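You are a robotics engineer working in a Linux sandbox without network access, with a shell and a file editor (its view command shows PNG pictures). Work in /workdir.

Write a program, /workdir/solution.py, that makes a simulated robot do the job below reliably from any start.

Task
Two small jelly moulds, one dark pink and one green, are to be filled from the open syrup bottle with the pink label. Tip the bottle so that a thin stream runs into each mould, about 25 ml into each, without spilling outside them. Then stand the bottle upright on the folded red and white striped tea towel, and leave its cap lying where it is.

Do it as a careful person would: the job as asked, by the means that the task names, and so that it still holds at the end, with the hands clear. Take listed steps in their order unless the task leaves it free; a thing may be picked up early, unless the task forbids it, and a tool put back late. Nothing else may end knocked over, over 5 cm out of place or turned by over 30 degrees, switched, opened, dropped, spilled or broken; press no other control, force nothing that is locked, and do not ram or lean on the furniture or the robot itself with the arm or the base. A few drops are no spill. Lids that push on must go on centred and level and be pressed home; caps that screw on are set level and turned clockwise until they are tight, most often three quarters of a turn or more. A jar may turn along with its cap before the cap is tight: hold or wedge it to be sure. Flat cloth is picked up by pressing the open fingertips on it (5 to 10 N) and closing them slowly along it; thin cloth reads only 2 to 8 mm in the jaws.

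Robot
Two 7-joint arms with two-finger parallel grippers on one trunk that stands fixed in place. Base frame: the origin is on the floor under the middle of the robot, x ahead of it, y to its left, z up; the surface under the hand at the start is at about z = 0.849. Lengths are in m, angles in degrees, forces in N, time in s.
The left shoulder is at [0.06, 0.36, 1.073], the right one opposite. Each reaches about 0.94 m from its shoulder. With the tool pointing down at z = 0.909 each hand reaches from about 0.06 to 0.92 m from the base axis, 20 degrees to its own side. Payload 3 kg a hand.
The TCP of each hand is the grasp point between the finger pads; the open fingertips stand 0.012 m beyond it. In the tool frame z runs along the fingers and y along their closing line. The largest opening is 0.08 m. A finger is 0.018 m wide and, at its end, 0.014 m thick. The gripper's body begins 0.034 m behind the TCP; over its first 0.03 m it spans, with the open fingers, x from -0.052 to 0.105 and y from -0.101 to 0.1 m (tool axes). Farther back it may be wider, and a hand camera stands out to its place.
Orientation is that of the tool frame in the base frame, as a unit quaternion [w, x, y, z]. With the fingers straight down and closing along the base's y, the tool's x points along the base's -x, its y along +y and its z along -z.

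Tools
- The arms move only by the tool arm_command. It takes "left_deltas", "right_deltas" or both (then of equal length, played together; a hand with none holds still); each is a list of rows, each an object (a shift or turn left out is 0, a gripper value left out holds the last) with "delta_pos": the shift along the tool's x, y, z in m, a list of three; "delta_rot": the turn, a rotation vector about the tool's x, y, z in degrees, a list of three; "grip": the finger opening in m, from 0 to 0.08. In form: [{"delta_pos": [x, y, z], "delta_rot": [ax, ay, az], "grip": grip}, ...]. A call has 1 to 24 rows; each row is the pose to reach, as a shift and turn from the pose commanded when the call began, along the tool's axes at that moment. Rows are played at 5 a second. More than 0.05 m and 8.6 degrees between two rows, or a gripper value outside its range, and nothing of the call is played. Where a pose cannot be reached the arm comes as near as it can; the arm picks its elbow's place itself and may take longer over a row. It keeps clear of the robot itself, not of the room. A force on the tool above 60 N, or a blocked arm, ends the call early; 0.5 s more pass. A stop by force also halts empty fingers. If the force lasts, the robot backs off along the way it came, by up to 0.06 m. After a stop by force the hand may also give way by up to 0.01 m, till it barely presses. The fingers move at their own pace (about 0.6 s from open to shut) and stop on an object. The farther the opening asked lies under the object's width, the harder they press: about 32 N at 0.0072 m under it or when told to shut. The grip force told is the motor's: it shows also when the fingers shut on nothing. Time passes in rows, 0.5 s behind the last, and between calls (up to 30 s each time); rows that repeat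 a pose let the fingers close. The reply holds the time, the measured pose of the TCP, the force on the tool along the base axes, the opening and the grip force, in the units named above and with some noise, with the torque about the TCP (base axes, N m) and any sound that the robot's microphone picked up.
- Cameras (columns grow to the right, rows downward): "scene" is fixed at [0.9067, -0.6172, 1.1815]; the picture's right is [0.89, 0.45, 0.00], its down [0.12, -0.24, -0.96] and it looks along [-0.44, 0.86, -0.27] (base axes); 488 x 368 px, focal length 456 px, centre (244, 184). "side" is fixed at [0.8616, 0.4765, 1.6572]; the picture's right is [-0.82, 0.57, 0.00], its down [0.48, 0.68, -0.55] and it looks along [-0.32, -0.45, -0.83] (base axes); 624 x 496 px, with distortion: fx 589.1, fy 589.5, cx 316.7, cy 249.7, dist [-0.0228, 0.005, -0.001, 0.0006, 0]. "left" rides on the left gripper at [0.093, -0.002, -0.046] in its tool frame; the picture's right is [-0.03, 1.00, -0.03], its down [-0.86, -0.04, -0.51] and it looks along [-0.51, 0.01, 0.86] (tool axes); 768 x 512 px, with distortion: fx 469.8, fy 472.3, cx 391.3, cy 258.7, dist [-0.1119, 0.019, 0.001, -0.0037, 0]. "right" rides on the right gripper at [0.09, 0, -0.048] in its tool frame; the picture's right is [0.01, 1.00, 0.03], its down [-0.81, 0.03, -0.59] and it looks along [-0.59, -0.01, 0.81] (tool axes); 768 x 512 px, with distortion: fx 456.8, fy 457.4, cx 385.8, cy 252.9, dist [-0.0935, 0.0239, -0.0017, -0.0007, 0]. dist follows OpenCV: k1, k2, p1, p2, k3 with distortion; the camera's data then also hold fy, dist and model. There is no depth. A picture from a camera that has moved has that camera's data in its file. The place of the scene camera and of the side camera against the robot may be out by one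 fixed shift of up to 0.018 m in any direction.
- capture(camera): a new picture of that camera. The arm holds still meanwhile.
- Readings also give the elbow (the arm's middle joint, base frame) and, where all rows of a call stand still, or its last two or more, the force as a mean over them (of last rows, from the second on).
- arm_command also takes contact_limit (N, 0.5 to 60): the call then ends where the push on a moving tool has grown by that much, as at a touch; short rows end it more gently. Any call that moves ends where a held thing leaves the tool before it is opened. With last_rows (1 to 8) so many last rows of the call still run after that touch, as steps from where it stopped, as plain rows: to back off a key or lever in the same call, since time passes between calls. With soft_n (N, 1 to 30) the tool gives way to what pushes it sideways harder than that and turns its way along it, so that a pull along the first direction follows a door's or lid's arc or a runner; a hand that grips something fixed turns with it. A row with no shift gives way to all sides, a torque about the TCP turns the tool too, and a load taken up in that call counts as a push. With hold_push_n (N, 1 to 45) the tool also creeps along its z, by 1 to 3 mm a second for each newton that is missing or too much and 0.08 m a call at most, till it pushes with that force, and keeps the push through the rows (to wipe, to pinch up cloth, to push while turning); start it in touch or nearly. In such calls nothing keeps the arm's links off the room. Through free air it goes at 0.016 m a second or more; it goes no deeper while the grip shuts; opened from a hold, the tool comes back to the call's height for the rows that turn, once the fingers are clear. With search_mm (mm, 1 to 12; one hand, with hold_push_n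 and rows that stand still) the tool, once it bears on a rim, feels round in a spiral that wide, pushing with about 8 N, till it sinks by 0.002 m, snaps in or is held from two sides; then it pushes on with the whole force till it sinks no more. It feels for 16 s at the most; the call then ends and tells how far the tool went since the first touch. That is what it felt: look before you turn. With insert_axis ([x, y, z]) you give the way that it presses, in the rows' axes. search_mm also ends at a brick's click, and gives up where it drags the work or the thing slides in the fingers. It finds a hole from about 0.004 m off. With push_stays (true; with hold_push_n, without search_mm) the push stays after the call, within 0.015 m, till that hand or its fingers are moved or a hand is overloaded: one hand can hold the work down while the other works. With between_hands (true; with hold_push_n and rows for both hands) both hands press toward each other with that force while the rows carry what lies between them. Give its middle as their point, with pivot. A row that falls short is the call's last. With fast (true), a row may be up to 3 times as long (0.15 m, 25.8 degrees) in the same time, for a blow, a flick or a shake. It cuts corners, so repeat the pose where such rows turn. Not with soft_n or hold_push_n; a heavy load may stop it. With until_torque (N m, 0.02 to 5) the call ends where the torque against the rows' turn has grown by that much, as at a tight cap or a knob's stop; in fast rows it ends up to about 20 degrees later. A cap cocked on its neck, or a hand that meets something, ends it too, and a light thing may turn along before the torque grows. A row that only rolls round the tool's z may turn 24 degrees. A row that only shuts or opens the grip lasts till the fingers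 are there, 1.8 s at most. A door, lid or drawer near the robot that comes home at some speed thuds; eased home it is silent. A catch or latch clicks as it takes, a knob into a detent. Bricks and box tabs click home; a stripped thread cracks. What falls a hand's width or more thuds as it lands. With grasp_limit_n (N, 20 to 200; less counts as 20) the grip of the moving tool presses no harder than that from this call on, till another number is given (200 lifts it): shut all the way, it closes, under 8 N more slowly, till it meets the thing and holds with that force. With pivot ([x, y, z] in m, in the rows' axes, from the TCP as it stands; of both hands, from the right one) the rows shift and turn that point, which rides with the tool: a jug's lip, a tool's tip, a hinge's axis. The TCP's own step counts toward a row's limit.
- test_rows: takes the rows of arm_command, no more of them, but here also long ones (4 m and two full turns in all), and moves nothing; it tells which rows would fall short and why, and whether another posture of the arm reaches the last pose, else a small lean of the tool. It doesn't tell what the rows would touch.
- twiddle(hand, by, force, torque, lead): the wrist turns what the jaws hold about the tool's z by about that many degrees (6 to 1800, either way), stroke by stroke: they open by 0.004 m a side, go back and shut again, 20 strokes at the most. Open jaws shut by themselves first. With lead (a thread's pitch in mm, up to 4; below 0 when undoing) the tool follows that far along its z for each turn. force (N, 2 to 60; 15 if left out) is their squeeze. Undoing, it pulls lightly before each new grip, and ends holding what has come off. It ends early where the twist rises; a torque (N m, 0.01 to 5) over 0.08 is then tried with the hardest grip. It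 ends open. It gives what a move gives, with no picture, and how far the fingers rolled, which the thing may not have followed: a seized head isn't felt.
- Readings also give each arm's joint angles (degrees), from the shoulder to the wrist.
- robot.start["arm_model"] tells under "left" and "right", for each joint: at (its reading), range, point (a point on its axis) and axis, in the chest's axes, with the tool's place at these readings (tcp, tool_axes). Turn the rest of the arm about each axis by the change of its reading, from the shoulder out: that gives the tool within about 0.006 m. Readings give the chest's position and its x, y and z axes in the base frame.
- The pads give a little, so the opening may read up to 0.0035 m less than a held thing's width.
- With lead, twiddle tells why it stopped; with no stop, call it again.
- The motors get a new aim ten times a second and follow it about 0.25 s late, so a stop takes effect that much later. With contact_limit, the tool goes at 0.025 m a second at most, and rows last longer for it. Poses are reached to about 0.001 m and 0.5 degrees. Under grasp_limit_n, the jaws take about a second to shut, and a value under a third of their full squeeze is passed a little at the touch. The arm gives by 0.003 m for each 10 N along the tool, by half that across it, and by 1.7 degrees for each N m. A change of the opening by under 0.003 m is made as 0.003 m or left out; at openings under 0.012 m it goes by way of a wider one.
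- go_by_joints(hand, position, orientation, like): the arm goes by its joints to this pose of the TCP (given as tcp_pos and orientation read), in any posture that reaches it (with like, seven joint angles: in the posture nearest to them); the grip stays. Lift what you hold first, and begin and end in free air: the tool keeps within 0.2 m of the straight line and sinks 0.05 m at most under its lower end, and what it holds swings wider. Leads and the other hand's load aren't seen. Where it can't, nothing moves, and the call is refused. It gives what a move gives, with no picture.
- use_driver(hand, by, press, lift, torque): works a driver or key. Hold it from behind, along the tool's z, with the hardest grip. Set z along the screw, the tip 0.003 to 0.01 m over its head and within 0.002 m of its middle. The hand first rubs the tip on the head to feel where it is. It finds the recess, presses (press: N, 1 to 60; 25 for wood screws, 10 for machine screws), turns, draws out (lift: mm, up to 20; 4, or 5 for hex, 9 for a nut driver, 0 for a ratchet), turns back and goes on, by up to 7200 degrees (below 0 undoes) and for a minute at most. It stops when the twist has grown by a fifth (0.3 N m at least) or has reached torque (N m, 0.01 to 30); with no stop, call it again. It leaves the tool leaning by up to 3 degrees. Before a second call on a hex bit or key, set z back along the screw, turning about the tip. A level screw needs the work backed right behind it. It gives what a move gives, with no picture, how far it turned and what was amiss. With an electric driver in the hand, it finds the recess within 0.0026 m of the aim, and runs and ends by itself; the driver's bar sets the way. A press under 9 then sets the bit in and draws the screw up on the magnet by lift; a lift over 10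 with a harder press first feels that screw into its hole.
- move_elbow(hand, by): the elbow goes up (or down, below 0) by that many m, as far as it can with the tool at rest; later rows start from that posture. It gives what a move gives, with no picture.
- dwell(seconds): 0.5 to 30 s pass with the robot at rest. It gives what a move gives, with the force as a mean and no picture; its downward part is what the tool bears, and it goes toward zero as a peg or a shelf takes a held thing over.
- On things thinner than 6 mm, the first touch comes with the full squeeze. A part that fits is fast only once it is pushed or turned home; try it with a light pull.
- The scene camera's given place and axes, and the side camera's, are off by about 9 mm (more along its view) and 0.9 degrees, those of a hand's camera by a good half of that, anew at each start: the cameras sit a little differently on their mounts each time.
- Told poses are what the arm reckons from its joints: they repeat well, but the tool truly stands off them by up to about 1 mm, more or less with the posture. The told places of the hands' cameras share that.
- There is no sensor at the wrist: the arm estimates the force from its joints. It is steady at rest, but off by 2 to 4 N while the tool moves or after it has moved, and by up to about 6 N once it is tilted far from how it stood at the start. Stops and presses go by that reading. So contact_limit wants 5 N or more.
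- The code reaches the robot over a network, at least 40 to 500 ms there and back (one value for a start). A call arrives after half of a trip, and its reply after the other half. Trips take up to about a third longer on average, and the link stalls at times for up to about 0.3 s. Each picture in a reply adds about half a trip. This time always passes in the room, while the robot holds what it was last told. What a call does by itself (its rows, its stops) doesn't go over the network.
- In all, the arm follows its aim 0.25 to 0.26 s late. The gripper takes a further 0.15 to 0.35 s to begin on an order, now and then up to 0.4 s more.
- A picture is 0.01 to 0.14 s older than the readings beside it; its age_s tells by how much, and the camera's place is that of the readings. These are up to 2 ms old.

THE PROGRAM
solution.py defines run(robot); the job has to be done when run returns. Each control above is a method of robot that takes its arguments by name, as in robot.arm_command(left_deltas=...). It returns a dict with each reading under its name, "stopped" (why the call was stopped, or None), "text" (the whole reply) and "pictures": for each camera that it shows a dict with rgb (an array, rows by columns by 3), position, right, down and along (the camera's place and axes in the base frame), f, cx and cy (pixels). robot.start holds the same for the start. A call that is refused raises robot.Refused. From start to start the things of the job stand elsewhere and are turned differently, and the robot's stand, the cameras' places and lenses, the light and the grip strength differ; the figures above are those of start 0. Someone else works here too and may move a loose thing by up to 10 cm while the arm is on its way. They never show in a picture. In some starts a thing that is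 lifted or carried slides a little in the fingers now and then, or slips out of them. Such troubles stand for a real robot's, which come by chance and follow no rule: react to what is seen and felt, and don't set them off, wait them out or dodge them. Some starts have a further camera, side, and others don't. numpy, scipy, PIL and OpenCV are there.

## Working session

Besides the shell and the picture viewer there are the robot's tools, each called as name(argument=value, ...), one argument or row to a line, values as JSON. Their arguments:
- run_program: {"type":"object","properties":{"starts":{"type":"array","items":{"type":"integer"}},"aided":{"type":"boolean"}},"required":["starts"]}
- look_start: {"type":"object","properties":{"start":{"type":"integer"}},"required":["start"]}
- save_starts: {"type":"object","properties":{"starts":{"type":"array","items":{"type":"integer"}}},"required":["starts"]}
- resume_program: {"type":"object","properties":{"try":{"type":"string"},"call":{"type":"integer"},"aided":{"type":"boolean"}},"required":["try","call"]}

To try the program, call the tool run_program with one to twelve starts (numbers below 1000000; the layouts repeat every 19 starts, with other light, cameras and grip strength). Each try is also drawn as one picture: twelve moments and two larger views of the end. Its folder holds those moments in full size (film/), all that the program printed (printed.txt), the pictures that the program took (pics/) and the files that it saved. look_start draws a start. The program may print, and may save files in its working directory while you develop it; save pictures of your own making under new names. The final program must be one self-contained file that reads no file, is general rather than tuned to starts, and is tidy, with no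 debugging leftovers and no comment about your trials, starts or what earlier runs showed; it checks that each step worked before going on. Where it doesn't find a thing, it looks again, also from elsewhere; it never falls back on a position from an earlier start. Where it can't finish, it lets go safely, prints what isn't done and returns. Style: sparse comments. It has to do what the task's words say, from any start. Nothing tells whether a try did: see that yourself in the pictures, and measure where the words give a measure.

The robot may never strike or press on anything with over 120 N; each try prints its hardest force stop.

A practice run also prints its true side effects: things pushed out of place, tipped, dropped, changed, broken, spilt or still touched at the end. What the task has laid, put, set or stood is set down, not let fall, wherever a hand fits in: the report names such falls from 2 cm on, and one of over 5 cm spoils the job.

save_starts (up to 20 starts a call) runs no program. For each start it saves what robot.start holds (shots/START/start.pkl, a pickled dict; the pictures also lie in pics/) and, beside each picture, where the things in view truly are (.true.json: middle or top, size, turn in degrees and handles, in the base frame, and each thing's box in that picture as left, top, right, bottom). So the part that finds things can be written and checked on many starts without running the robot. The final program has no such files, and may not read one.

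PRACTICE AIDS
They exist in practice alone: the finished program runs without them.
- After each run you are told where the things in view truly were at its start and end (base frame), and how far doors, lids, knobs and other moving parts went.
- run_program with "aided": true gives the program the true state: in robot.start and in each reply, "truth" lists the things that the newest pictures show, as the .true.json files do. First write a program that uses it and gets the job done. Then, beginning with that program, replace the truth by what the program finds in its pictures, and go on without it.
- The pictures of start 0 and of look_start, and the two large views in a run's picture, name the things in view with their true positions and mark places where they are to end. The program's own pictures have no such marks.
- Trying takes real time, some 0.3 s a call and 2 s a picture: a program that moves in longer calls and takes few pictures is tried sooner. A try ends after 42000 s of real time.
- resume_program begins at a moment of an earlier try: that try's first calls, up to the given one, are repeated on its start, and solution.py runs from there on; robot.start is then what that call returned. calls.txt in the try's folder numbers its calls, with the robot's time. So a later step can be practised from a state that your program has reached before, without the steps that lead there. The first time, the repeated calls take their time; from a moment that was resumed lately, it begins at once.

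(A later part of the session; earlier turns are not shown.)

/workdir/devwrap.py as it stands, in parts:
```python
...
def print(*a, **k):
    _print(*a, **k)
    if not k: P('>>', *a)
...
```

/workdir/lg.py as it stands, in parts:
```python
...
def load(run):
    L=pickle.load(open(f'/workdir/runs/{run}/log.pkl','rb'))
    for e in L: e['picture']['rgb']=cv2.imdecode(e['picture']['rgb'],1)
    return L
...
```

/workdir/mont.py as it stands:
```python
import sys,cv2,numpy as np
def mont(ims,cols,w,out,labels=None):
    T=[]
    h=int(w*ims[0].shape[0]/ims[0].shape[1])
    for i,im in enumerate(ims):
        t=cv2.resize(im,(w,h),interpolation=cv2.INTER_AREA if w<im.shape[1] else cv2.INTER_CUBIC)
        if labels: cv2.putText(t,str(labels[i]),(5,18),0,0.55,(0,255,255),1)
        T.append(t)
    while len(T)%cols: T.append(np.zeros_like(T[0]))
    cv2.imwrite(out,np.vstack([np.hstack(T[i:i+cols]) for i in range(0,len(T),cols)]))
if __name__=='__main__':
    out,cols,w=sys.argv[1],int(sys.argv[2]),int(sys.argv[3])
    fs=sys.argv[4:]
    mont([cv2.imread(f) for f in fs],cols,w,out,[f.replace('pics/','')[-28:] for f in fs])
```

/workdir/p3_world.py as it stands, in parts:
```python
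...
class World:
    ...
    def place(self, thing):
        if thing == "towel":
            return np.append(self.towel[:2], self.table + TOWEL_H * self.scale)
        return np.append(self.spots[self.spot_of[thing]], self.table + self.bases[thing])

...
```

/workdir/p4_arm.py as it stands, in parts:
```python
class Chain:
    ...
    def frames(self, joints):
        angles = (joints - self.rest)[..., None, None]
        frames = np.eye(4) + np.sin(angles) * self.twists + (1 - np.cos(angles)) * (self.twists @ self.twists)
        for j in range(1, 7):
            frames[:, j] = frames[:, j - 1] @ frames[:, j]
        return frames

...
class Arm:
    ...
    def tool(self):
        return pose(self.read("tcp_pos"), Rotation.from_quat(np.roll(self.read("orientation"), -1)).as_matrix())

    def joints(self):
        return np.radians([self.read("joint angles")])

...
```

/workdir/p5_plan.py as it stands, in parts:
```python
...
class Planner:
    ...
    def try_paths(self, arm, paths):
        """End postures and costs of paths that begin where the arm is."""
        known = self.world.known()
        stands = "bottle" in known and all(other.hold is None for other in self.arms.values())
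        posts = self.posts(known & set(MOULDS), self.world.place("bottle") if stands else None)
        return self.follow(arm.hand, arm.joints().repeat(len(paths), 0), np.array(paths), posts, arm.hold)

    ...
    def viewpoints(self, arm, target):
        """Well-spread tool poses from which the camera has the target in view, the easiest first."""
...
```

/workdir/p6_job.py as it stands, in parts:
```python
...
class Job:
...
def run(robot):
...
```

```bash
cd /workdir && cat p5_plan.py
```

```text
Step = namedtuple("Step", "kind hand goal azimuth option")
Beam = namedtuple("Beam", "joints cost steps")


def tipped_axes(azimuth, skew, tilt):
    return rotation(np.radians(tilt) * np.cross(UP, heading(azimuth + skew))) @ tool_axes(azimuth)


def approach_path(grip, azimuth):
    """Tool poses from above and behind a standing bottle down to the grasp."""
    return [pose(grip - back * heading(azimuth) + up * UP, tool_axes(azimuth, pitch))
            for back, up, pitch in ((0.13, 0.17, 25), (0.13, 0.06, 5), (0.07, 0.015, 0), (0.0, 0.0, 0))]


def standing_pose(foot, azimuth, hold):
    return pose(foot, tool_axes(azimuth)) @ np.linalg.inv(hold)


def pouring_pose(rim, azimuth, skew, tilt, hold, scale):
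    """Tool pose that brings the lip over the rim's centre, as low as bottle and gripper allow."""
    way, axes = heading(azimuth + skew), tipped_axes(azimuth, skew, tilt)
    spoke = axes @ tool_axes(azimuth).T @ way
    lip = rim + UP * LIP_GAP - way * (BOTTLE_H + hold[0, 3]) * (1 - np.sin(np.radians(min(tilt + 5, 90))))
    foot = lip - scale * (BOTTLE_H * axes[:, 0] + NECK_R * spoke)
    tool = pose(foot, axes) @ np.linalg.inv(hold)
    lowest = min(foot[2] + BODY_R * scale * spoke[2], (apply(tool, GRIPPER[:, :3])[:, 2] - GRIPPER[:, 3]).min())
    floor = rim[2] - RIM_Z * scale + np.interp(tilt, (60, 78), (CARRY_GAP, POUR_GAP))
    return shifted(tool, UP * max(floor - lowest, 0))


class Planner:
    """Picks hands and headings by playing many choices through the arm's model."""

    AZIMUTHS = range(-135, 136, 15)
    WIDTH = 14

    def __init__(self, arms, world):
        self.arms, self.world, self.failed = arms, world, []

    def rest_of_robot(self, hand):
        other = self.arms[HANDS[1 - HANDS.index(hand)]]
        columns = [arm.shoulder - UP * down for arm in self.arms.values() for down in (0, 0.1, 0.2)]
        limbs = other.chain.balls(other.chain.frames(other.joints()))[0, :-len(GRIPPER)]
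        gripper = apply(other.aim, [(0.03, y, -0.05) for y in (-0.03, 0.03)])
        return cKDTree(np.vstack([columns, limbs, gripper]))

    def strain(self, chain, joints, frames, posts, rest, hold):
        """How near each posture comes to joint limits and obstacles; above 1 is too near."""
        world, balls, radii = self.world, chain.balls(frames), chain.radii
        if hold is not None:
            bottle = frames[:, 6] @ chain.tool @ hold
            balls = np.hstack([balls, bottle[:, None, :3, 3] + bottle[:, None, :3, 0] * [[0.03], [0.07], [0.11]]])
            radii = np.append(radii, [BODY_R] * 3)
        bottoms = balls[..., 2] - radii
        slack = np.degrees(np.minimum(joints - chain.low, chain.high - joints))
        beside = np.hypot(balls[..., :1] - posts[:, 0], balls[..., 1:2] - posts[:, 1]) - posts[:, 2]
        around = np.hypot(np.maximum(beside, 0), np.maximum(balls[..., 2:] - posts[:, 3], 0)).min(2) - radii
        body = rest.query(balls[:, 6:], distance_upper_bound=0.3)[0] - radii[6:] - 0.09
        margins = [(slack.min(1), 4, 18),
                   (bottoms[:, :len(chain.radii) - len(GRIPPER)].min(1) - world.table, 0.022, 0.045),
                   (bottoms.min(1) - world.table, -0.01, 0.0),
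                   (world.table + HEADROOM - (balls[..., 2] + radii).max(1), 0.0, 0.025),
                   (world.free_radius() - (np.hypot(balls[..., 0], balls[..., 1]) + radii).max(1), 0.0, 0.04),
                   (around.min(1), 0.0, 0.004),
                   (body.min(1), 0.02, 0.08)]
        return np.max([np.maximum((easy - margin) / (easy - least), 0) for margin, least, easy in margins], axis=0)

    def follow(self, hand, joints, paths, posts, hold=None):
        """End postures and costs of moving along the paths; the cost is infinite where it fails."""
        chain, joints, rest = self.arms[hand].chain, np.array(joints), self.rest_of_robot(hand)
        frames = chain.frames(joints)
        here = frames[:, 6] @ chain.tool
        strain, travel = np.zeros((2, len(joints)))
        for goals in np.swapaxes(paths, 0, 1):
            shifts, turns = change(here, goals)
            counts = np.ceil(np.maximum(np.linalg.norm(shifts, axis=1) / 0.05, np.linalg.norm(turns, axis=1) / 0.2))
            for i in range(1, int(counts.max()) + 1):
                live = np.flatnonzero((strain <= 1) & (counts >= i))
                if not len(live):
                    break
                part = i / counts[live, None]
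                aims, before = changed(here[live], shifts[live] * part, turns[live] * part), joints[live]
                for _ in range(2):
                    joints[live] = chain.towards(joints[live], frames[live], aims)
                    frames[live] = chain.frames(joints[live])
                stride = np.linalg.norm(joints[live] - before, axis=1)
                travel[live] += stride
                strain[live] = np.max([strain[live], stride / 0.3 - 1.5,
                                       self.strain(chain, joints[live], frames[live], posts, rest, hold)], axis=0)
            here = goals
        return joints, np.where(strain <= 1, strain ** 2 + 0.04 * travel, np.inf)

    def extend(self, beam, choices, posts, hold=None):
        """The best ways to go on from a beam by one of the (step, path) choices."""
        if not beam.steps:
            return beam
        steps, paths = zip(*choices)
        old, new = np.divmod(np.arange(len(beam.steps) * len(steps)), len(steps))
        joints, cost = self.follow(steps[0].hand, beam.joints[old], np.array(paths)[new], posts, hold)
        repeats = [sum(bad[:3] == step[:3] and abs(bad.azimuth - step.azimuth) < 20 for bad in self.failed)
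                   for step in steps]
        cost += beam.cost[old] + 0.2 * np.array(repeats)[new]
        kept = []
        for i in np.argsort(cost)[:np.isfinite(cost).sum()]:
            if len(kept) < self.WIDTH and all(np.linalg.norm(joints[i] - joints[k]) > 0.2 for k in kept):
                kept.append(i)
        return Beam(joints[kept], cost[kept], [beam.steps[old[i]] + [steps[new[i]]] for i in kept])

    def posts(self, moulds, bottle=None):
        """Upright cylinders to keep clear of, as (x, y, radius, top)."""
        posts = [(*self.world.place(name)[:2], RIM_R + 0.012, self.world.table + RIM_Z + 0.01) for name in moulds]
        if bottle is not None:
            posts.append((*bottle[:2], BODY_R - 0.002, bottle[2] + BOTTLE_H + 0.03))
        return np.array(posts + [(0, 0, 0.1, 3)])

    def picks(self, beam, hand, foot):
        paths = {azimuth: approach_path(foot + UP * self.arms[hand].grip_z, azimuth) for azimuth in self.AZIMUTHS}
        choices = [(Step("pick", hand, None, azimuth, None), path + [shifted(path[-1], UP * CARRY_GAP)])
                   for azimuth, path in paths.items()]
        return self.extend(beam, choices, self.posts(MOULDS, foot))

    def pours(self, beam, hand, name, hold):
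        rim, scale = self.world.rim(name), self.world.scale
        choices = [(Step("pour", hand, name, azimuth, skew),
                    [pouring_pose(rim, azimuth, skew, tilt, hold, scale) for tilt in (0, 45, 78, 90, 108, 65, 0)])
                   for azimuth, skew in product(self.AZIMUTHS, (-46, -35, 35, 46))]
        return self.extend(beam, choices, self.posts(set(MOULDS) - {name}), hold)

    def places(self, beam, hand, goal, feet, hold):
        """Ways to stand the bottle on the first of these spots that is within reach."""
        for foot in feet:
            grip = foot + UP * self.arms[hand].grip_z
            choices = [(Step("place", hand, goal, azimuth, foot),
                        [standing_pose(foot + UP * up, azimuth, hold) for up in (CARRY_GAP, 0)]
                        + approach_path(grip, azimuth)[2::-2]) for azimuth in self.AZIMUTHS]
            ways = self.extend(beam, choices, self.posts(MOULDS))
            if ways.steps:
                return [(ways.cost[0], ways.steps[0])]
        return []

    def rounds(self, beam, hand, empty, hold):
        """The beams after each order of pours that this hand can make, with the number of moulds left."""
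        if beam.steps:
            yield len(empty), hand, hold, beam
            for name in empty:
                yield from self.rounds(self.pours(beam, hand, name, hold), hand, set(empty) - {name}, hold)

    def next_step(self, empty):
        """First step of the best plan: straight to the towel if one hand can do it all, else via the counter."""
        world, rounds = self.world, []
        holders = [arm for arm in self.arms.values() if arm.hold is not None]
        for arm in holders or self.arms.values():
            beam, hold = Beam(arm.joints(), np.zeros(1), [[]]), arm.hold
            if hold is None:
                beam = self.picks(beam, arm.hand, world.place("bottle"))
                hold = pose([-arm.grip_z, 0, 0], np.eye(3))
            rounds += self.rounds(beam, arm.hand, empty, hold)
        towel, plans = world.place("towel"), []
        for left, hand, hold, beam in rounds:
            if not left:
                nearer = heading(bearing(self.arms[hand].shoulder - towel))
                offsets = (0, 0.01, 0.018, 0.026, 0.034) if towel[1] * self.arms[hand].side >= 0 else (0, 0.01)
                plans += self.places(beam, hand, "towel", [towel + nearer * offset for offset in offsets], hold)
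        if not plans:
            spots = world.bare_spots([arm.shoulder for arm in self.arms.values()])
            for left, hand, hold, beam in rounds:
                plans += [(cost + 10 * left, steps) for cost, steps in self.places(beam, hand, "counter", spots, hold)]
        if not plans:
            raise GiveUp("no way was found for the arms to go on")
        return min(plans, key=lambda plan: plan[0])[1][0]

    def way_down(self, arm):
        """The step that stands the held bottle back where it stood, or on any bare place."""
        spots = [self.world.place("bottle")] + self.world.bare_spots([arm.shoulder])
        for _, steps in self.places(Beam(arm.joints(), np.zeros(1), [[]]), arm.hand, "counter", spots, arm.hold):
            return steps[0]
        raise GiveUp("there is no place for the bottle")

    def try_paths(self, arm, paths):
        """End postures and costs of paths that begin where the arm is."""
        known = self.world.known()
        stands = "bottle" in known and all(other.hold is None for other in self.arms.values())
        posts = self.posts(known & set(MOULDS), self.world.place("bottle") if stands else None)
        return self.follow(arm.hand, arm.joints().repeat(len(paths), 0), np.array(paths), posts, arm.hold)

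    def can_go(self, arm, goal):
        return np.isfinite(self.try_paths(arm, [[goal]])[1][0])

    def way_home(self, arm):
        """A path home that unwinds the wrist the right way round."""
        paths = [[pose(arm.aim[:3, 3] + part * (arm.home - arm.aim)[:3, 3], tool_axes(azimuth, pitch)), arm.home]
                 for part, azimuth, pitch in product((0.1, 0.5, 0.9), (-135, -90, -45, 45, 90, 135, 180), (60, 90))]
        joints, costs = self.try_paths(arm, paths)
        return paths[(costs + 0.1 * np.abs(joints[:, 2::2]).sum(1)).argmin()] if costs.min() < np.inf else [arm.home]

    def viewpoints(self, arm, target):
        """Well-spread tool poses from which the camera has the target in view, the easiest first."""
        if arm.hold is None:
            stances = [(tool_axes(azimuth, pitch), 0, 0.32) for azimuth in range(0, 360, 15) for pitch in (60, 75, 95)]
            target = target + UP * BOTTLE_H / 2
        else:
            stances = [(tipped_axes(azimuth, skew, 45), -np.sign(skew) * 0.6, distance)
                       for azimuth, skew, distance in product(self.AZIMUTHS, (-45, -10, 10, 45), (0.38, 0.45))]
        goals = [pose(target - axes @ apply(arm.camera, distance * unit([aside, 0, 1])), axes)
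                 for axes, aside, distance in stances]
        goals = [goal for goal in goals if np.linalg.norm(change(arm.aim, goal)[1]) < 2.6]
        costs, chosen = self.try_paths(arm, [[goal] for goal in goals])[1], []
        for i in np.argsort(costs)[:np.isfinite(costs).sum()]:
            if all(np.linalg.norm(change(goals[i], other)[1]) > (1.2 if arm.hold is None else 0.6) for other in chosen):
                chosen.append(goals[i])
        return chosen
```

```bash
cd /workdir && cat p6_job.py; cat devwrap.py; cat ed.py; cat lg.py
```

```text
def look_holding(arm, world, measure=True):
    """A view past the held bottle; on the way, checks that it is still there and how it sits."""
    if arm.read("opening") < 0.015:
        arm.hold = None
        raise Setback("the bottle has left the fingers")
    view, tool = arm.view(world), arm.tool()
    bottle = tool @ arm.hold
    found = find_held(view, bottle, world.scale) if measure else None
    if found is not None:
        lip_shift = apply(np.linalg.inv(bottle) @ found, [BOTTLE_H, 0, 0]) - [BOTTLE_H, 0, 0]
        if (np.abs(lip_shift) > [0.0025, 0.004, 0.0045]).any():
            bottle, arm.hold = found, np.linalg.inv(tool) @ found
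    return view.without_bottle(bottle[:3, 3], bottle[:3, 0], world.scale, 0.001)


class Pour:
    """Tips the held bottle over one mould while the same hand's camera reads the level."""

    LOOK_TILT, DRY_TILT, LAST_TILT = 50, 74, 114
    ML_PER_DEGREE, DRAIN_TIME = 10.0, 6.0

    def __init__(self, arm, world, step):
        self.arm, self.world, self.step = arm, world, step
        self.planned = self.rim = world.rim(step.goal)
        self.tilt = 0.0

    def pose_at(self, tilt):
        return pouring_pose(self.rim, self.step.azimuth, self.step.option, tilt, self.arm.hold, self.world.scale)

    def tip(self, tilt, per_row=6.0, wait_rows=0):
        tilts = np.linspace(self.tilt, tilt, int(abs(tilt - self.tilt) / per_row) + 2)
        self.tilt = tilt
        if not self.arm.play([self.pose_at(t) for t in [tilts[0]] * wait_rows + list(tilts[1:])]):
            raise Setback("the arm was held up while tipping the bottle")

    def inspect(self, tilt):
        """Centres on the mould from a tilt that doesn't pour, and gives the millilitres in it."""
        self.tip(tilt)
        view, name = look_holding(self.arm, self.world), self.step.goal
        if not self.world.notice(view, [name], bottle_stands=False):
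            raise Setback(f"the {name} mould isn't where it was", name)
        if flat_distance(self.world.rim(name), self.planned) > 0.02:
            raise Setback(f"the {name} mould has moved")
        self.rim = self.world.rim(name)
        return self.gauge(view)

    def gauge(self, view):
        name = self.step.goal
        fit = fit_part(view, name, self.rim, self.world.scale, 0.004)
        if fit is None or fit.quality < 0.4 or np.linalg.norm(fit.centre - self.rim) > 0.009:
            raise Setback(f"the {name} mould isn't under the lip", name)
        volume = syrup_volume(view, fit.centre, self.world.scale)
        if volume is None:
            raise Setback(f"the level in the {name} mould is out of sight")
        return volume

    def fill(self, first_tilt, volume):
        """Feeds a thin stream till the dose is reached; gives the tilt at which it ended."""
        self.tip(first_tilt, per_row=4.0)
        start, log = volume, []
        while self.tilt < self.LAST_TILT and len(log) < 80:
            volume = max(self.gauge(look_holding(self.arm, self.world, measure=False)), volume - 1)
            log.append((self.arm.reading["clock"], volume))
            times, volumes = np.transpose(log[-3:])
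            cycle = max(np.ptp(times[-2:]), 0.8)
            flow = max(volume - np.interp(times[-1] - 2, times, volumes), 0) / 2
            missing = DOSE - volume - flow * (0.5 + 0.5 * cycle)
            if missing < flow * cycle + 0.3:
                last_tilt = self.tilt
                self.tip(self.DRY_TILT, 7.0, int(np.clip(missing / max(flow, 0.1), 0, cycle) * 5))
                return last_tilt
            if volume < start + 1:
                more = min(1.0 * cycle, 1.5)
            else:
                wanted = np.clip(0.25 * missing, 1.3, 2.8)
                more = (flow + (wanted - flow) * self.DRAIN_TIME / 3) * min(cycle, 1.8) / self.ML_PER_DEGREE
            self.tip(self.tilt + np.clip(more, -2.0, 1.5))
        return self.tilt


class Job:
    def __init__(self, robot):
        self.robot, self.world = robot, World()
        self.arms = {hand: Arm(robot, hand) for hand in HANDS}
        self.planner = Planner(self.arms, self.world)
        self.empty, self.on_towel = set(MOULDS), False
        self.first_tilt, self.sighted_in = 82.0, set()

    def work(self):
        self.survey()
        for _ in range(24):
            step = self.planner.next_step(self.empty)
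            arm = self.arms[step.hand]
            try:
                {"pick": self.pick, "pour": self.pour, "place": self.place}[step.kind](arm, step)
            except Setback as setback:
                print(f"Planning anew: {setback.args[0]}.")
                self.planner.failed.append(step)
                self.recover(arm, *setback.args[1:])
            if self.on_towel:
                return
        raise GiveUp("too many steps went wrong")

    def survey(self):
        world = self.world
        views = [arm.view(world, self.robot.start["pictures"][arm.hand]) for arm in self.arms.values()]
        for arm in self.arms.values():
            self.go_home(arm)
        views += [arm.view(world) for arm in self.arms.values()]
        self.study(views)
        for (ahead, aside, yaw), arm in product(SURVEY, self.arms.values()):
            if world.known() == set(THINGS):
                return
            arm.glide(pose(arm.home[:3, 3] + [ahead, aside * arm.side, 0], tool_axes(180 + yaw * arm.side, 90)))
            self.study([arm.view(world)])
            arm.glide(arm.home)
        if world.known() != set(THINGS):
            raise GiveUp("not found: " + ", ".join(sorted(set(THINGS) - world.known())))

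    def study(self, views):
        """The moulds give the counter's height, which the search for the other things needs."""
        world, height_known = self.world, self.world.table is not None
        world.overviews += views
        for view in views:
            world.notice(view, MOULDS)
        for view in views if height_known else world.overviews:
            world.notice(view, ["bottle", "towel"])

    def go_home(self, arm):
        rise = arm.home[2, 3] - arm.aim[2, 3]
        if rise > 0.02:
            arm.glide(shifted(arm.aim, UP * rise))
        turned = np.linalg.norm(change(arm.aim, arm.home)[1]) > 0.5
        for goal in self.planner.way_home(arm) if turned and self.world.table is not None else [arm.home]:
            arm.glide(goal)

    def look_for(self, arm, thing, views=1):
        """Looks at the thing's last known place from several sides; False if it stays unseen."""
        back, holding, seen = arm.aim, arm.hold is not None, 0
        stands = all(other.hold is None for other in self.arms.values())
        for goal in self.planner.viewpoints(arm, self.world.place(thing))[:4]:
            arm.glide(goal)
            view = look_holding(arm, self.world) if holding else arm.view(self.world)
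            seen += thing in self.world.notice(view, THINGS if stands else THINGS[1:], stands)
            arm.glide(back)
            if seen == views:
                break
        return seen > 0

    def find_again(self, arm, thing):
        if not any(self.look_for(other, thing) for other in sorted(self.arms.values(), key=lambda a: a is not arm)):
            raise GiveUp(f"lost from sight: {thing}")

    def recover(self, arm, lost=None):
        if arm.hold is None:
            arm.grip(OPEN)
            if flat_distance(arm.aim[:3, 3], self.world.place("bottle")) < 0.06 or lost is None:
                arm.glide(shifted(arm.aim, -0.07 * arm.aim[:3, 2]), 0.6)
            self.go_home(arm)
            lost = "bottle"
        if lost:
            self.find_again(arm, lost)

    def pick(self, arm, step):
        world = self.world
        if arm.hand not in self.sighted_in:
            # Views from two sides show how this hand's camera sits on its mount.
            self.sighted_in.add(arm.hand)
            if not self.look_for(arm, "bottle", views=2):
                raise Setback("the bottle isn't where it was", "bottle")
            return
        planned = world.place("bottle")
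        for stage, pace in enumerate((1.0, 0.8, 0.6, 0.5)):
            arm.glide(approach_path(world.place("bottle") + UP * arm.grip_z, step.azimuth)[stage], pace)
            if stage < 3:
                seen = world.notice(arm.view(world), THINGS[:3] if stage == 0 else ["bottle"])
                if "bottle" not in seen or flat_distance(world.place("bottle"), planned) > 0.02:
                    raise Setback("the bottle isn't where it was", "bottle")
        arm.grip(0.0, grasp_limit_n=SQUEEZE)
        if abs(arm.read("opening") + 0.002 - 2 * BODY_R * world.scale) > 0.007:
            raise Setback("the fingers didn't close on the bottle")
        arm.hold = pose([-arm.grip_z, 0, 0], np.eye(3))
        arm.glide(shifted(arm.aim, UP * CARRY_GAP), 0.4)
        look_holding(arm, world)

    def pour(self, arm, step):
        pour = Pour(arm, self.world, step)
        arm.glide(pour.pose_at(0), 0.8)
        try:
            volume = pour.inspect(Pour.LOOK_TILT)
            for _ in range(3):
                if volume > DOSE - 2.5:
                    break
                pour.inspect(65)
                self.first_tilt = max(self.first_tilt, pour.fill(self.first_tilt, volume) - 2.5)
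                pour.tip(Pour.DRY_TILT)
                volume = pour.inspect(Pour.LOOK_TILT)
        finally:
            if arm.hold is not None:
                pour.tip(0)
        if volume < DOSE - 5:
            raise GiveUp(f"only {volume:.0f} ml ran into the {step.goal} mould")
        print(f"The {step.goal} mould holds about {volume:.1f} ml.")
        self.empty.discard(step.goal)

    def place(self, arm, step):
        world, foot = self.world, step.option
        arm.glide(standing_pose(np.append(foot[:2], world.table + CARRY_GAP), step.azimuth, arm.hold), 0.8)
        if step.goal == "towel":
            planned = world.place("towel")
            self.find_again(arm, "towel")
            moved = world.place("towel") - planned
            foot = foot + moved
            if np.linalg.norm(moved) > 0.03 or not self.planner.can_go(arm, standing_pose(foot, step.azimuth, arm.hold)):
                raise Setback("the towel isn't where it was")
        look_holding(arm, world)
        self.set_down(arm, foot, step.azimuth)
        seen = world.notice(arm.view(world), ["bottle", "towel"])
        self.go_home(arm)
        if "bottle" not in seen:
            self.find_again(arm, "bottle")
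        self.on_towel = step.goal == "towel" and flat_distance(world.place("bottle"), world.towel) < 0.055

    def set_down(self, arm, foot, azimuth):
        """Lowers the bottle till it stands, lets go only if that is at the height expected, and backs away."""
        above = standing_pose(foot + UP * 0.022, azimuth, arm.hold)
        arm.glide(above, 0.5)
        touched = not arm.play([shifted(above, -UP * d) for d in np.linspace(0.003, 0.042, 14)], contact_limit=7)
        if not touched or abs((arm.tool() @ arm.hold)[2, 3] - foot[2]) > 0.007:
            arm.glide(shifted(above, UP * 0.02), 0.5)
            raise Setback("the bottle didn't come to rest as expected")
        arm.grip(OPEN)
        arm.hold = None
        self.world.expect_bottle(foot, foot[2] - self.world.table)
        arm.glide(shifted(arm.aim, -0.06 * heading(azimuth)), 0.5)
        arm.glide(approach_path(foot + UP * arm.grip_z, azimuth)[0])

    def let_go(self):
        """Stands a held bottle on the counter and takes the hands away."""
        for arm in self.arms.values():
            for _ in range(3):
                with suppress(Setback, GiveUp, self.robot.Refused):
                    if arm.hold is not None:
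                        self.place(arm, self.planner.way_down(arm))
                    self.go_home(arm)
                    break


def run(robot):
    job = Job(robot)
    try:
        job.work()
        print("Done: both moulds are filled and the bottle stands on the towel.")
    except (GiveUp, Setback, robot.Refused) as trouble:
        undone = [f"the {name} mould isn't filled" for name in sorted(job.empty)] + ["the bottle isn't on the towel"]
        print(f"Not done ({trouble.args[0]}): {', '.join(undone)}.")
        job.let_go()


import pickle, time, traceback
np.set_printoptions(precision=1, suppress=True, linewidth=200)
LOG, TRUE, NOW = [], {}, {}
NAMES = {'table rose syrup bottle': 'bottle', 'pink jelly mould': 'pink', 'green jelly mould': 'green', 'folded tea towel': 'towel'}
def P(*a): print(f"{NOW.get('clock', 0):6.1f} {time.time() - NOW['t0']:5.0f}", *a, flush=True, file=NOW['f'])
_print = print
def print(*a, **k):
    _print(*a, **k)
    if not k: P('>>', *a)
class Spy:
    def __init__(s, robot): s.r, s.start, s.Refused = robot, robot.start, robot.Refused; s.take(robot.start); NOW['n'] = 0
    def take(s, r):
        for t in r.get('truth') or []:
            if t['name'] in NAMES:
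                n = NAMES[t['name']]
                if n in TRUE and not (n == 'bottle' and NOW.get('held')) and flat_distance(t['centre'], TRUE[n]['centre']) > 0.003: P('TRUE MOVE', n, (np.array(t['centre']) - TRUE[n]['centre']) * 1000)
                TRUE[n] = t
        if 'clock' in r: NOW['clock'] = r['clock']; NOW['last'] = {k: v for k, v in r.items() if k not in ('pictures', 'text', 'truth')}
        if r.get('stopped'): P('STOPPED', r['stopped'][:60], r['left_force'], r['right_force'])
    def __getattr__(s, name):
        def call(**kw):
            r = getattr(s.r, name)(**kw); NOW['n'] += 1; s.take(r)
            if name == 'capture':
                p = dict(r['pictures'][kw['camera']]); p['rgb'] = cv2.imencode('.png', p['rgb'])[1]; j = NOW['job']; a = j.arms[kw['camera']]
                LOG.append(dict(n=NOW['n'], hand=kw['camera'], picture=p, last=NOW['last'], true=dict(TRUE), fix=j.world.fixes[a.hand], hold=a.hold, tool=a.tool(), table=j.world.table, scale=j.world.scale, places={k: j.world.place(k) for k in j.world.known()}, step=NOW.get('step')))
            return r
        return call
def wrap(cls, name, after):
    f = getattr(cls, name)
    def g(s, *a, **k):
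        r = f(s, *a, **k); after(s, r, *a); return r
    setattr(cls, name, g)
def err(w, n): return (w.place(n)[:2] - TRUE[n]['centre'][:2]) * 1000 if n in TRUE else w.place(n)[:2] * 1000
def on_notice(w, seen, view, things, *a):
    z = [TRUE[n]['foot_top_z'][0] for n in MOULDS if n in TRUE] or [0]
    P(f'#{len(LOG) - 1}', view.hand[0], *[f'{n}{err(w, n)}' if n in seen else f'-{n}' for n in things], f'z{1000 * ((w.table or 0) - z[0]):.1f} s{w.scale:.3f} n{len(w.spots)}', w.fixes[view.hand] * 1000)
wrap(World, 'notice', on_notice)
def on_step(p, step, *a): assert len(p.failed) < 4; NOW['step'] = tuple(step); P('STEP', f"call {NOW['n']}", *step[:4], step[4] if step.kind != 'place' else step[4] * 1000)
wrap(Planner, 'next_step', on_step)
wrap(Job, '__init__', lambda j, r, *a: NOW.update(job=j))
wrap(Pour, 'gauge', lambda p, v, *a: P(f'#{len(LOG) - 1} tilt {p.tilt:.2f} real {np.degrees(np.arccos((p.arm.tool() @ p.arm.hold)[2, 0])):.2f} V {v:.1f}'))
def on_grip(a, r, o): NOW['held'] = o == 0; P('grip', a.read('opening'), a.read('grip_force'), 'z', round(a.grip_z, 4), a.read('force'), 'foot', None if a.hold is None else ((a.tool() @ a.hold)[2, 3] - NOW['job'].world.table) * 1000); TRUE.pop('bottle', 0)
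wrap(Arm, 'grip', on_grip)
wrap(Arm, 'play', lambda a, ok, poses, *r: ok or a.reading['stopped'] or P('SHORT', a.aim[:3, 3] * 1000, [x * k for x, k in zip(change(poses[-1], a.aim), (1000, 57.3))], a.read('joint angles'), a.reading['text'][:300]))
_find_held = find_held
def find_held(view, expected, scale):
    b = _find_held(view, expected, scale); a = NOW['job'].arms[view.hand]
    h = None if b is None else np.linalg.inv(a.tool()) @ b
    P(f'#{len(LOG) - 1} held', *(['NONE'] if b is None else [apply(h, [a.grip_z, 0, 0]) * 1000, np.degrees(h[1:3, 0])]), a.read('opening'))
    return b
if DRY:
    def dry_fill(s, first, volume):
        s.tip(DRY); s.gauge(look_holding(s.arm, s.world, False)); s.done = True
        return 0
    Pour.fill = dry_fill; Pour.DRY_TILT = min(DRY, Pour.DRY_TILT); _inspect = Pour.inspect
    Pour.inspect = lambda s, t: 25.0 if getattr(s, 'done', 0) else _inspect(s, t)
_run = run
def run(robot):
    LOG.clear(); TRUE.clear(); NOW.clear(); NOW['t0'] = time.time(); NOW['f'] = open('trace.txt', 'w')
    try: _run(Spy(robot))
    except Exception: print(traceback.format_exc())
    finally: P('END'); pickle.dump(LOG, open('log.pkl', 'wb'))
def sub(f,a,b):
    s=open(f).read(); assert s.count(a)==1,(f,a,s.count(a)); open(f,'w').write(s.replace(a,b))
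def cut(f,a,z,b):
    s=open(f).read(); i=s.index(a); j=s.index(z,i) if z else len(s); open(f,'w').write(s[:i]+b+s[j:])
B,V,W,A,PL,J='p1_base.py p2_vision.py p3_world.py p4_arm.py p5_plan.py p6_job.py'.split()
import pickle,sys,types
exec(''.join(open(f'/workdir/{f}').read() for f in ('p1_base.py','p2_vision.py','p3_world.py','p4_arm.py','p5_plan.py','p6_job.py')))
from mont import mont
np.set_printoptions(precision=1,suppress=True,linewidth=200)
def load(run):
    L=pickle.load(open(f'/workdir/runs/{run}/log.pkl','rb'))
    for e in L: e['picture']['rgb']=cv2.imdecode(e['picture']['rgb'],1)
    return L
def view_of(e):
    v=View(e['picture'],e['hand'],e['fix']); inner=e['last'][e['hand']+'_opening']/2-0.002
    outline=((inner,0.012),(inner+0.016,0.012),(inner,-0.04),(inner+0.03,-0.04))
    for side in (-1,1): v.hide(apply(e['tool'],[(x,side*y,z) for x in (-0.011,0.011) for y,z in outline]),0.004)
    return v
def img(e,g=0.7): return np.ascontiguousarray(np.uint8(255*(e['picture']['rgb'][...,::-1]/255)**g))
def dots(im,px,col=(0,255,0),r=1):
    for p in np.reshape(px,(-1,2)): cv2.circle(im,(int(round(p[0])),int(round(p[1]))),r,col,-1)
if __name__=='__main__':
    ims=[];lab=[]
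    for a in sys.argv[3:]:
        run,idx=a.split(':'); L=load(run)
        for i in eval(f'np.r_[{idx.replace("-",":")}]'): ims.append(img(L[i])); lab.append(f'{run} #{i}')
    mont(ims,int(sys.argv[1]),int(sys.argv[2]),'/workdir/v/a.png',lab)
```

```bash
cd /workdir && ls runs | tail -20; cut -c1-170 runs/012_start28/trace.txt | grep -v '^left_\|^right_\|^clock\|^chest' | head -40; echo; cut -c1-170 runs/012_start20/trace.txt | grep -v '^left_\|^right_\|^clock\|^chest' | tail -14
```

```text
010_start1
010_start11
010_start12
010_start13
010_start14
010_start18
010_start2
010_start4
010_start6
010_start7
010_start8
010_start9
011_start12
012_start20
012_start21
012_start26
012_start28
012_start30
012_start31
012_start32
   6.1    10 #1 l pink[2.1 4.2] -green z4.4 s1.000 n1 [0. 0. 0. 0. 0. 0.]
   6.1    10 #1 r pink[0.5 1.1] green[-0.3  0.5] z-0.3 s1.006 n2 [-0.1  1.4 -0.   2.5  0.6 -0.6]
   6.1    10 #1 l pink[0.9 0.7] -green z-0.7 s1.006 n2 [ 0.4 -1.5 -0.2 -1.5 -0.8 -0.4]
   6.1    10 #1 r -pink -green z-0.7 s1.006 n2 [-0.3  1.5  0.3  2.6  1.1 -0.6]
   6.1    10 #1 l bottle[1.4 0.5] towel[-6.9  3.7] z-1.0 s1.006 n3 [ 0.4 -1.4 -0.4 -1.3 -1.3 -0.9]
   6.1    10 #1 r -bottle -towel z-1.0 s1.006 n3 [-0.3  1.5  0.4  2.5  1.2 -0.6]
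   6.1    11 #1 l bottle[1.1 0.2] -towel z0.0 s1.003 n3 [ 0.1 -1.6 -0.4 -1.2 -0.8 -0.1]
   6.1    11 #1 r -bottle -towel z0.0 s1.003 n3 [-0.   1.6  0.4  2.7  0.7 -0.8]
   6.1    14 STEP call 4 pick right None 120 None
  15.7    26 #2 r bottle[ 1.5 -0.8] -pink -green -towel z-0.4 s1.003 n3 [-0.3  2.2  0.5  2.7  2.6  0.9]
  29.3    43 SHORT [ 598.1  175.1 1199.9] [array([-10.1, -30.9,  -1. ]), array([-0.7, -1.2,  2.1])] [30.4, 51.6, 22.1, 27.3, 11.1, 96.6, 103.1] clock: 29.3
  29.3    43 >> Planning anew: the right arm was held up.
  30.8    45 grip 0.0802 0.1 z 0.0987 [1.1, 1.4, 0.7] foot None
  31.8    46 SHORT [ 598.   171.  1204.6] [array([-17.5,  24.8, -56.6]), array([0. , 0.2, 0.2])] [30.1, 51.4, 22.3, 26.8, 11.0, 97.4, 103.1] clock: 31.8
  31.8    46 >> Not done (the right arm was held up): the green mould isn't filled, the pink mould isn't filled, the bottle isn't on the towel.
  44.3    63 END

  84.5   178 STEP call 44 place left towel 30 [819.3 -29.1 881.3]
  89.8   194 #15 held [-1.1 -0.6 -0. ] [0.1 0.8] 0.0553
  89.8   194 #15 l -pink -green towel[-2.3  0.8] z0.2 s1.003 n3 [ 1.5  1.3 -7.   3.  -1.4 -1.2]
  93.0   203 #16 held [-0.8 -0.4 -0.2] [-0.2  0.5] 0.0553
  97.4   219 STOPPED stopped in row 11 (left hand): the force on the tool changed [-6.4, 3.5, 2.1] [0.9, 0.4, 0.5]
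  97.4   230 TRUE MOVE towel [ 3. -6.  0.]
  99.7   230 grip 0.0801 0.1 z 0.1054 [-6.2, 3.5, -0.3] foot 9.422548646288774
 103.8   241 #17 l -bottle towel[-4.5 -2.3] z0.2 s1.003 n4 [ 1.5  1.3 -7.   3.  -1.4 -1.2]
 120.5   263 SHORT [ 757.7  165.6 1192. ] [array([-130.7,  113.9,   -0.6]), array([ 1.4,  0.6, 33.1])] [3.1, 52.2, 41.6, 25.4, -28.9, 108.1, -80.0] clock: 120.5
 120.5   263 >> Planning anew: the left arm was held up.
 121.9   265 grip 0.0801 0.0 z 0.1054 [0.6, 1.4, -1.9] foot None
 123.0   266 SHORT [ 757.2  165.6 1192.9] [array([ -3. ,  -4.5, -68.9]), array([-0.1,  0.1,  0.2])] [3.4, 52.2, 41.1, 24.9, -28.6, 108.4, -80.1] clock: 123.0
 123.0   266 >> Not done (the left arm was held up): the bottle isn't on the towel.
 128.9   274 END
```

```bash
cd /workdir && cut -c1-200 runs/012_start26/trace.txt | grep -v '^left_\|^right_\|^clock\|^chest' | tail -32; python3 lg.py 3 512 012_start26:18-24
```

```text
  90.8   206 STEP call 50 pick right None -30 None
  95.3   220 #16 r bottle[ 0.6 -0. ] pink[ 0.2 -0.3] green[ 0.9 -0.4] -towel z-0.2 s1.023 n4 [-1.4 -2.5 -5.5  3.3  2.9 -7.7]
 104.9   250 #17 r bottle[ 0.7 -0.2] pink[ 0.3 -0.5] green[ 0.9 -0.6] -towel z-0.5 s1.023 n4 [-1.8 -2.6 -5.2  3.2  2.6 -8.1]
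 110.3   266 STEP call 56 pick right None -30 None
 118.0   290 #18 r bottle[ 0.8 -0.2] pink[ 0.4 -0.5] green[ 0.9 -0.6] z-0.2 s1.023 n4 [-1.7 -2.6 -5.3  3.6  2.8 -7.9]
 120.0   297 #19 r bottle[ 0.8 -0.2] z-0.3 s1.023 n4 [-1.7 -2.7 -5.3  3.7  2.9 -7.9]
 122.0   304 #20 r bottle[ 0.8 -0.2] z-0.4 s1.023 n4 [-1.7 -3.1 -5.1  4.7  2.9 -7.7]
 125.7   313 grip 0.0564 25.0 z 0.1035 [-4.5, 2.8, 4.1] foot None
 127.7   318 STOPPED stopped in row 5 (right hand): the held thing left the tool; [0.1, 1.9, 1.1] [-4.3, 2.9, 2.4]
 127.7   318 >> Planning anew: the right arm was held up.
 127.7   318 STEP call 66 place right towel -45 [ 850.4 -200.   893.8]
 127.7   329 TRUE MOVE towel [ 57. -71.   0.]
 134.1   342 #21 held NONE 0.026
 134.1   342 #21 r -pink -green towel[-2.4 -3.8] z-0.4 s1.023 n4 [-1.7 -3.1 -5.1  4.7  2.9 -7.7]
 137.4   351 SHORT [ 851.7 -197.6 1060.4] [array([ 1.3,  2.4, 25.4]), array([ 0.4, -2.6,  0.3])] [16.6, 44.6, 9.9, 78.6, -108.9, 76.5, -53.9] clock: 137.4
 137.4   351 >> Planning anew: the right arm was held up.
 137.4   351 STEP call 70 place right towel -15 [ 902.6 -289.8  893.8]
 137.4   385 TRUE MOVE towel [ 5. -8.  0.]
 139.5   385 STOPPED stopped in row 8 (right hand): the held thing left the tool; [-0.5, 1.0, 1.0] [-3.7, 2.8, 3.3]
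 139.5   385 >> Planning anew: the right arm was held up.
 139.5   385 STEP call 71 place right towel -45 [ 902.6 -289.8  893.8]
 144.6   473 >> Planning anew: the bottle has left the fingers.
 146.7   480 grip 0.0801 0.0 z 0.1035 [-3.1, 1.1, 2.2] foot None
 160.4   528 #22 r -bottle pink[ 0.4 -0.5] green[ 1.  -0.6] -towel z-0.4 s1.023 n4 [-1.7 -3.1 -5.2  4.7  3.  -7.7]
 170.2   565 #23 r -bottle pink[ 0.4 -0.6] green[ 1.  -0.6] -towel z-0.5 s1.023 n4 [-1.7 -3.1 -5.2  4.6  2.9 -7.7]
 182.3   608 #24 r -bottle pink[ 0.4 -0.6] green[ 1.  -0.7] -towel z-0.5 s1.023 n4 [-1.7 -3.1 -5.2  4.7  3.1 -7.6]
 193.0   646 #25 l -bottle pink[ 0.4 -0.6] green[ 0.9 -0.7] -towel z-0.5 s1.023 n4 [-1.4 -2.1 -4.  -9.4 -8.8 -1.9]
 204.5   687 #26 l -bottle pink[ 0.3 -0.6] green[ 0.9 -0.7] -towel z-0.5 s1.024 n4 [-1.4 -1.9 -4.1 -9.9 -9.  -1.8]
 216.5   728 #27 l -bottle pink[ 0.3 -0.6] green[ 0.9 -0.7] -towel z-0.5 s1.024 n4 [ -1.4  -1.9  -4.2 -10.   -8.8  -1.6]
 226.0   761 #28 l -bottle pink[ 0.2 -0.6] green[ 0.8 -0.6] -towel z-0.5 s1.024 n4 [ -1.3  -1.9  -4.2 -10.2  -8.5  -1.4]
 231.3   778 >> Not done (lost from sight: bottle): the bottle isn't on the towel.
 233.2   784 END
```

View /workdir/v/a.png

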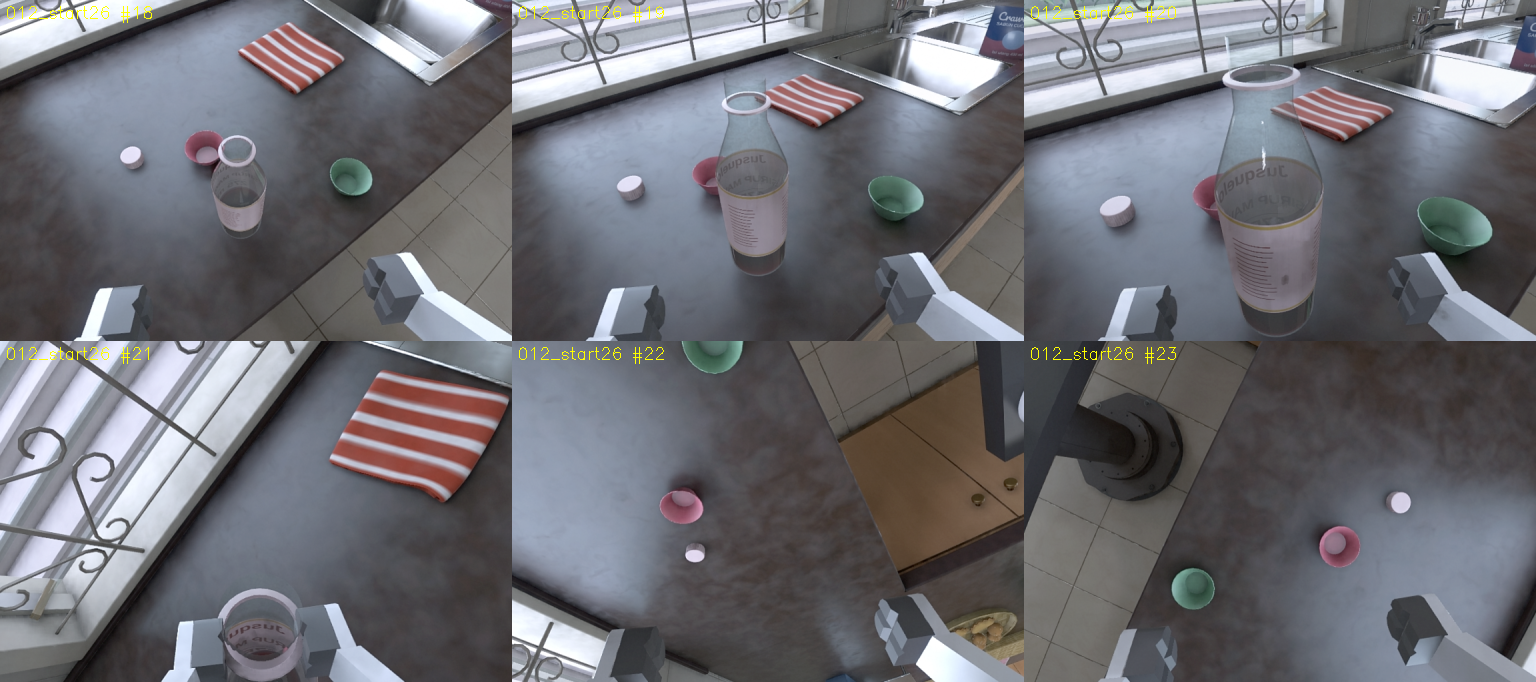

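```bash
cd /workdir && ls runs/012_start26 runs/012_start26/film; sed -n 62,72p runs/012_start26/calls.txt | cut -c1-400; grep -a "grip\|held" runs/012_start26/trace.txt | head -20 | cut -c1-150; grep -ah " grip 0.05" runs/01*/trace.txt | cut -c1-80
```

```text
runs/012_start26:
calls.txt
film
film.png
log.pkl
pics
printed.txt
solution.py
trace.txt

runs/012_start26/film:
00_0s.png
01_12s.png
02_39s.png
03_52s.png
04_72s.png
05_84s.png
06_110s.png
07_126s.png
08_154s.png
09_176s.png
10_216s.png
11_233s.png
62 122.0 s arm_command
63 122.0 s capture
64 123.9 s arm_command
65 125.7 s arm_command
66 127.7 s arm_command
67 131.5 s arm_command
68 134.1 s arm_command
69 134.2 s capture
70 137.4 s arm_command
71 139.5 s arm_command
72 141.9 s arm_command
  40.6    69 grip 0.0564 25.1 z 0.1015 [-2.6, -2.4, -2.0] foot None
  42.1    74 #7 held [-0.6  0.1  2.1] [-0.  -0.1] 0.0564
  49.4    92 #8 held [-0.8  0.2  2.2] [-0.1 -0.5] 0.0564
  51.0    96 #9 held [-0.8  0.4  1.6] [ 0.2 -0.8] 0.0564
  61.9   126 #11 held [-6.6  0.5  1. ] [ 0. -0.] 0.0564
  63.4   131 #12 held [-6.7  0.3  1.3] [ 0.2 -0.1] 0.0564
  72.5   156 #14 held [-6.9 -0.1  0.7] [0.1 0.2] 0.0564
  78.4   168 grip 0.0796 0.2 z 0.1015 [-2.9, -0.9, -2.3] foot 0.37912391877636953
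 125.7   313 grip 0.0564 25.0 z 0.1035 [-4.5, 2.8, 4.1] foot None
 127.7   318 STOPPED stopped in row 5 (right hand): the held thing left the tool; [0.1, 1.9, 1.1] [-4.3, 2.9, 2.4]
 127.7   318 >> Planning anew: the right arm was held up.
 134.1   342 #21 held NONE 0.026
left_grip_force: 0.0
 137.4   351 >> Planning anew: the right arm was held up.
 139.5   385 STOPPED stopped in row 8 (right hand): the held thing left the tool; [-0.5, 1.0, 1.0] [-3.7, 2.8, 3.3]
 139.5   385 >> Planning anew: the right arm was held up.
 146.7   480 grip 0.0801 0.0 z 0.1035 [-3.1, 1.1, 2.2] foot None
  34.3    67 grip 0.0554 46.8 z 0.1025 [-0.4, 1.0, -1.9] foot None
  97.4   262 grip 0.0563 47.7 z 0.1027 [-0.1, 2.0, -1.4] foot None
 149.8   414 grip 0.0554 46.6 z 0.1025 [-0.5, -1.1, 0.5] foot None
  42.7    79 grip 0.0546 32.5 z 0.096 [2.2, 0.2, 0.3] foot None
  56.8    99 grip 0.0564 26.9 z 0.0999 [-0.9, 1.7, -1.7] foot None
  53.8    92 grip 0.0532 40.0 z 0.1045 [-3.7, 0.2, 2.4] foot None
  34.5    67 grip 0.0544 33.1 z 0.1032 [1.2, -2.1, 3.0] foot None
  52.0    93 grip 0.056 38.8 z 0.0968 [-0.7, -2.5, -0.6] foot None
  44.2    78 grip 0.055 44.9 z 0.096 [-1.5, 1.1, 0.9] foot None
  48.3    78 grip 0.0553 42.3 z 0.1054 [-5.6, 2.5, 0.6] foot None
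  42.7    72 grip 0.0551 49.1 z 0.096 [-2.0, -0.8, -0.5] foot None
  40.6    69 grip 0.0564 25.1 z 0.1015 [-2.6, -2.4, -2.0] foot None
 125.7   313 grip 0.0564 25.0 z 0.1035 [-4.5, 2.8, 4.1] foot None
  82.2   129 grip 0.055 41.4 z 0.109 [-0.9, 0.9, 6.1] foot None
  36.9    63 grip 0.054 39.5 z 0.0988 [-1.8, 2.8, 3.5] foot None
  42.9    70 grip 0.0563 47.1 z 0.1003 [-2.2, 4.9, 5.2] foot None
 170.1   443 grip 0.0559 47.2 z 0.1072 [2.5, 1.7, -0.6] foot None
```

```bash
cd /workdir && cat > t18.py <<'EOF'
from lg import *
class R: pass
def setup(run, i):
    s=int(run.split('start')[1]); r=R(); r.start=pickle.load(open(f'shots/{s}/start.pkl','rb')); j=Job(r); e=load(run)[i]
    w=j.world; w.table=e['table']; w.scale=e['scale']
    for k,p in e['places'].items():
        if k=='towel': w.towel=p
        else: w.spot_of[k]=len(w.spots); w.spots=np.vstack([w.spots,p[:2]])
    for a in j.arms.values(): a.reading=e['last']; a.aim=a.tool()
    j.arms[e['hand']].hold=e['hold']
    return j,e
if __name__=='__main__':
    j,e=setup('012_start28',1); a=j.arms['right']; print(np.degrees(a.joints()))
    vp=j.planner.viewpoints(a,j.world.place('bottle'))
    for g in vp:
        q,c=j.planner.try_paths(a,[[g]]); print(g[:3,3]*1000, g[:3,2]*100,g[:3,0]*100, np.degrees(q), c*10, (a.chain.frames(q)[0,6]@a.chain.tool)[:3,3]*1000)
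    j,e=setup('012_start28',2); a=j.arms['right']; print(np.degrees(a.joints()), a.aim[:3,3]*1000)
    j,e=setup('012_start20',17); a=j.arms['left']; print(np.degrees(a.joints()), a.aim[:3,3]*1000, a.home[:3,3]*1000)
EOF
python3 t18.py; sed -n 5,14p runs/012_start28/calls.txt; tail -12 runs/012_start20/calls.txt
```

```text
[[ -4.4 -42.2 -16.9 136.4 -11.3  84.5 -16. ]]
5 14.7 s arm_command
6 15.7 s arm_command
7 15.8 s capture
8 21.4 s arm_command
9 22.5 s arm_command
10 28.2 s arm_command
11 29.3 s arm_command
12 30.8 s arm_command
13 31.8 s arm_command
14 32.8 s arm_command
53 101.6 s arm_command
54 103.8 s arm_command
55 104.0 s capture
56 105.5 s arm_command
57 111.0 s arm_command
58 112.9 s arm_command
59 114.9 s arm_command
60 120.5 s arm_command
61 121.9 s arm_command
62 123.0 s arm_command
63 127.9 s arm_command
64 128.9 s arm_commandTraceback (most recent call last):
  File "/workdir/t18.py", line 14, in <module>
    vp=j.planner.viewpoints(a,j.world.place('bottle'))
                              ~~~~~~~~~~~~~^^^^^^^^^^
  File "<string>", line 449, in place
KeyError: 'bottle'
```

```bash
cd /workdir && python3 - <<'EOF'
from t18 import *
j,e=setup('012_start28',2); a=j.arms['right']; print('at vp1',np.degrees(a.joints()), a.aim[:3,3]*1000)
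e1=load('012_start28')[1]
for b in j.arms.values(): b.reading=e1['last']; b.aim=b.tool()
vp=j.planner.viewpoints(a,j.world.place('bottle'))
for g in vp:
    q,c=j.planner.try_paths(a,[[g]]); print(g[:3,3]*1000, g[:3,2]*100,g[:3,0]*100, np.degrees(q), c*10, (a.chain.frames(q)[0,6]@a.chain.tool)[:3,3]*1000)
q,c=j.planner.try_paths(a,[[vp[0],a.aim]]); print('back',np.degrees(q),c)
q,c=j.planner.try_paths(a,[[vp[0],a.aim,vp[1]]]); print('vp2',np.degrees(q),c)
j,e=setup('012_start20',17); a=j.arms['left']; print(np.degrees(a.joints()), a.aim[:3,3]*1000, a.home[:3,3]*1000)
EOF
```

```text
at vp1 [[ 33.2  25.9  18.2  68.3  -6.1  82.4 -24.9]] [ 540.  150. 1185.]
[ 539.8  150.3 1185.1] [  2.3   8.4 -99.6] [-25.8 -96.2  -8.7] [[ 33.6  25.9  17.6  68.3  -5.5  82.4 -25.3]] [0.9] [ 539.8  150.2 1185.1]
[ 608.2  206.  1200.9] [-25.   43.3 -86.6] [-43.3  75.   50. ] [[ 24.5  36.3  24.9  59.   12.2  80.1 104. ]] [4.9] [ 576.1  177.7 1171.7]
back [[ -5.8 -42.  -16.  136.4 -10.7  84.4 -16.6]] [0.2]
vp2 [[ 23.6  36.5  26.3  59.1  11.3  80.  104.5]] [0.7]
[[  17.1   50.4   55.6   64.5 -104.3   92.5  -81.3]] [ 710.4 -101.2 1156.1] [ 359.9  520.  1197.8]
```

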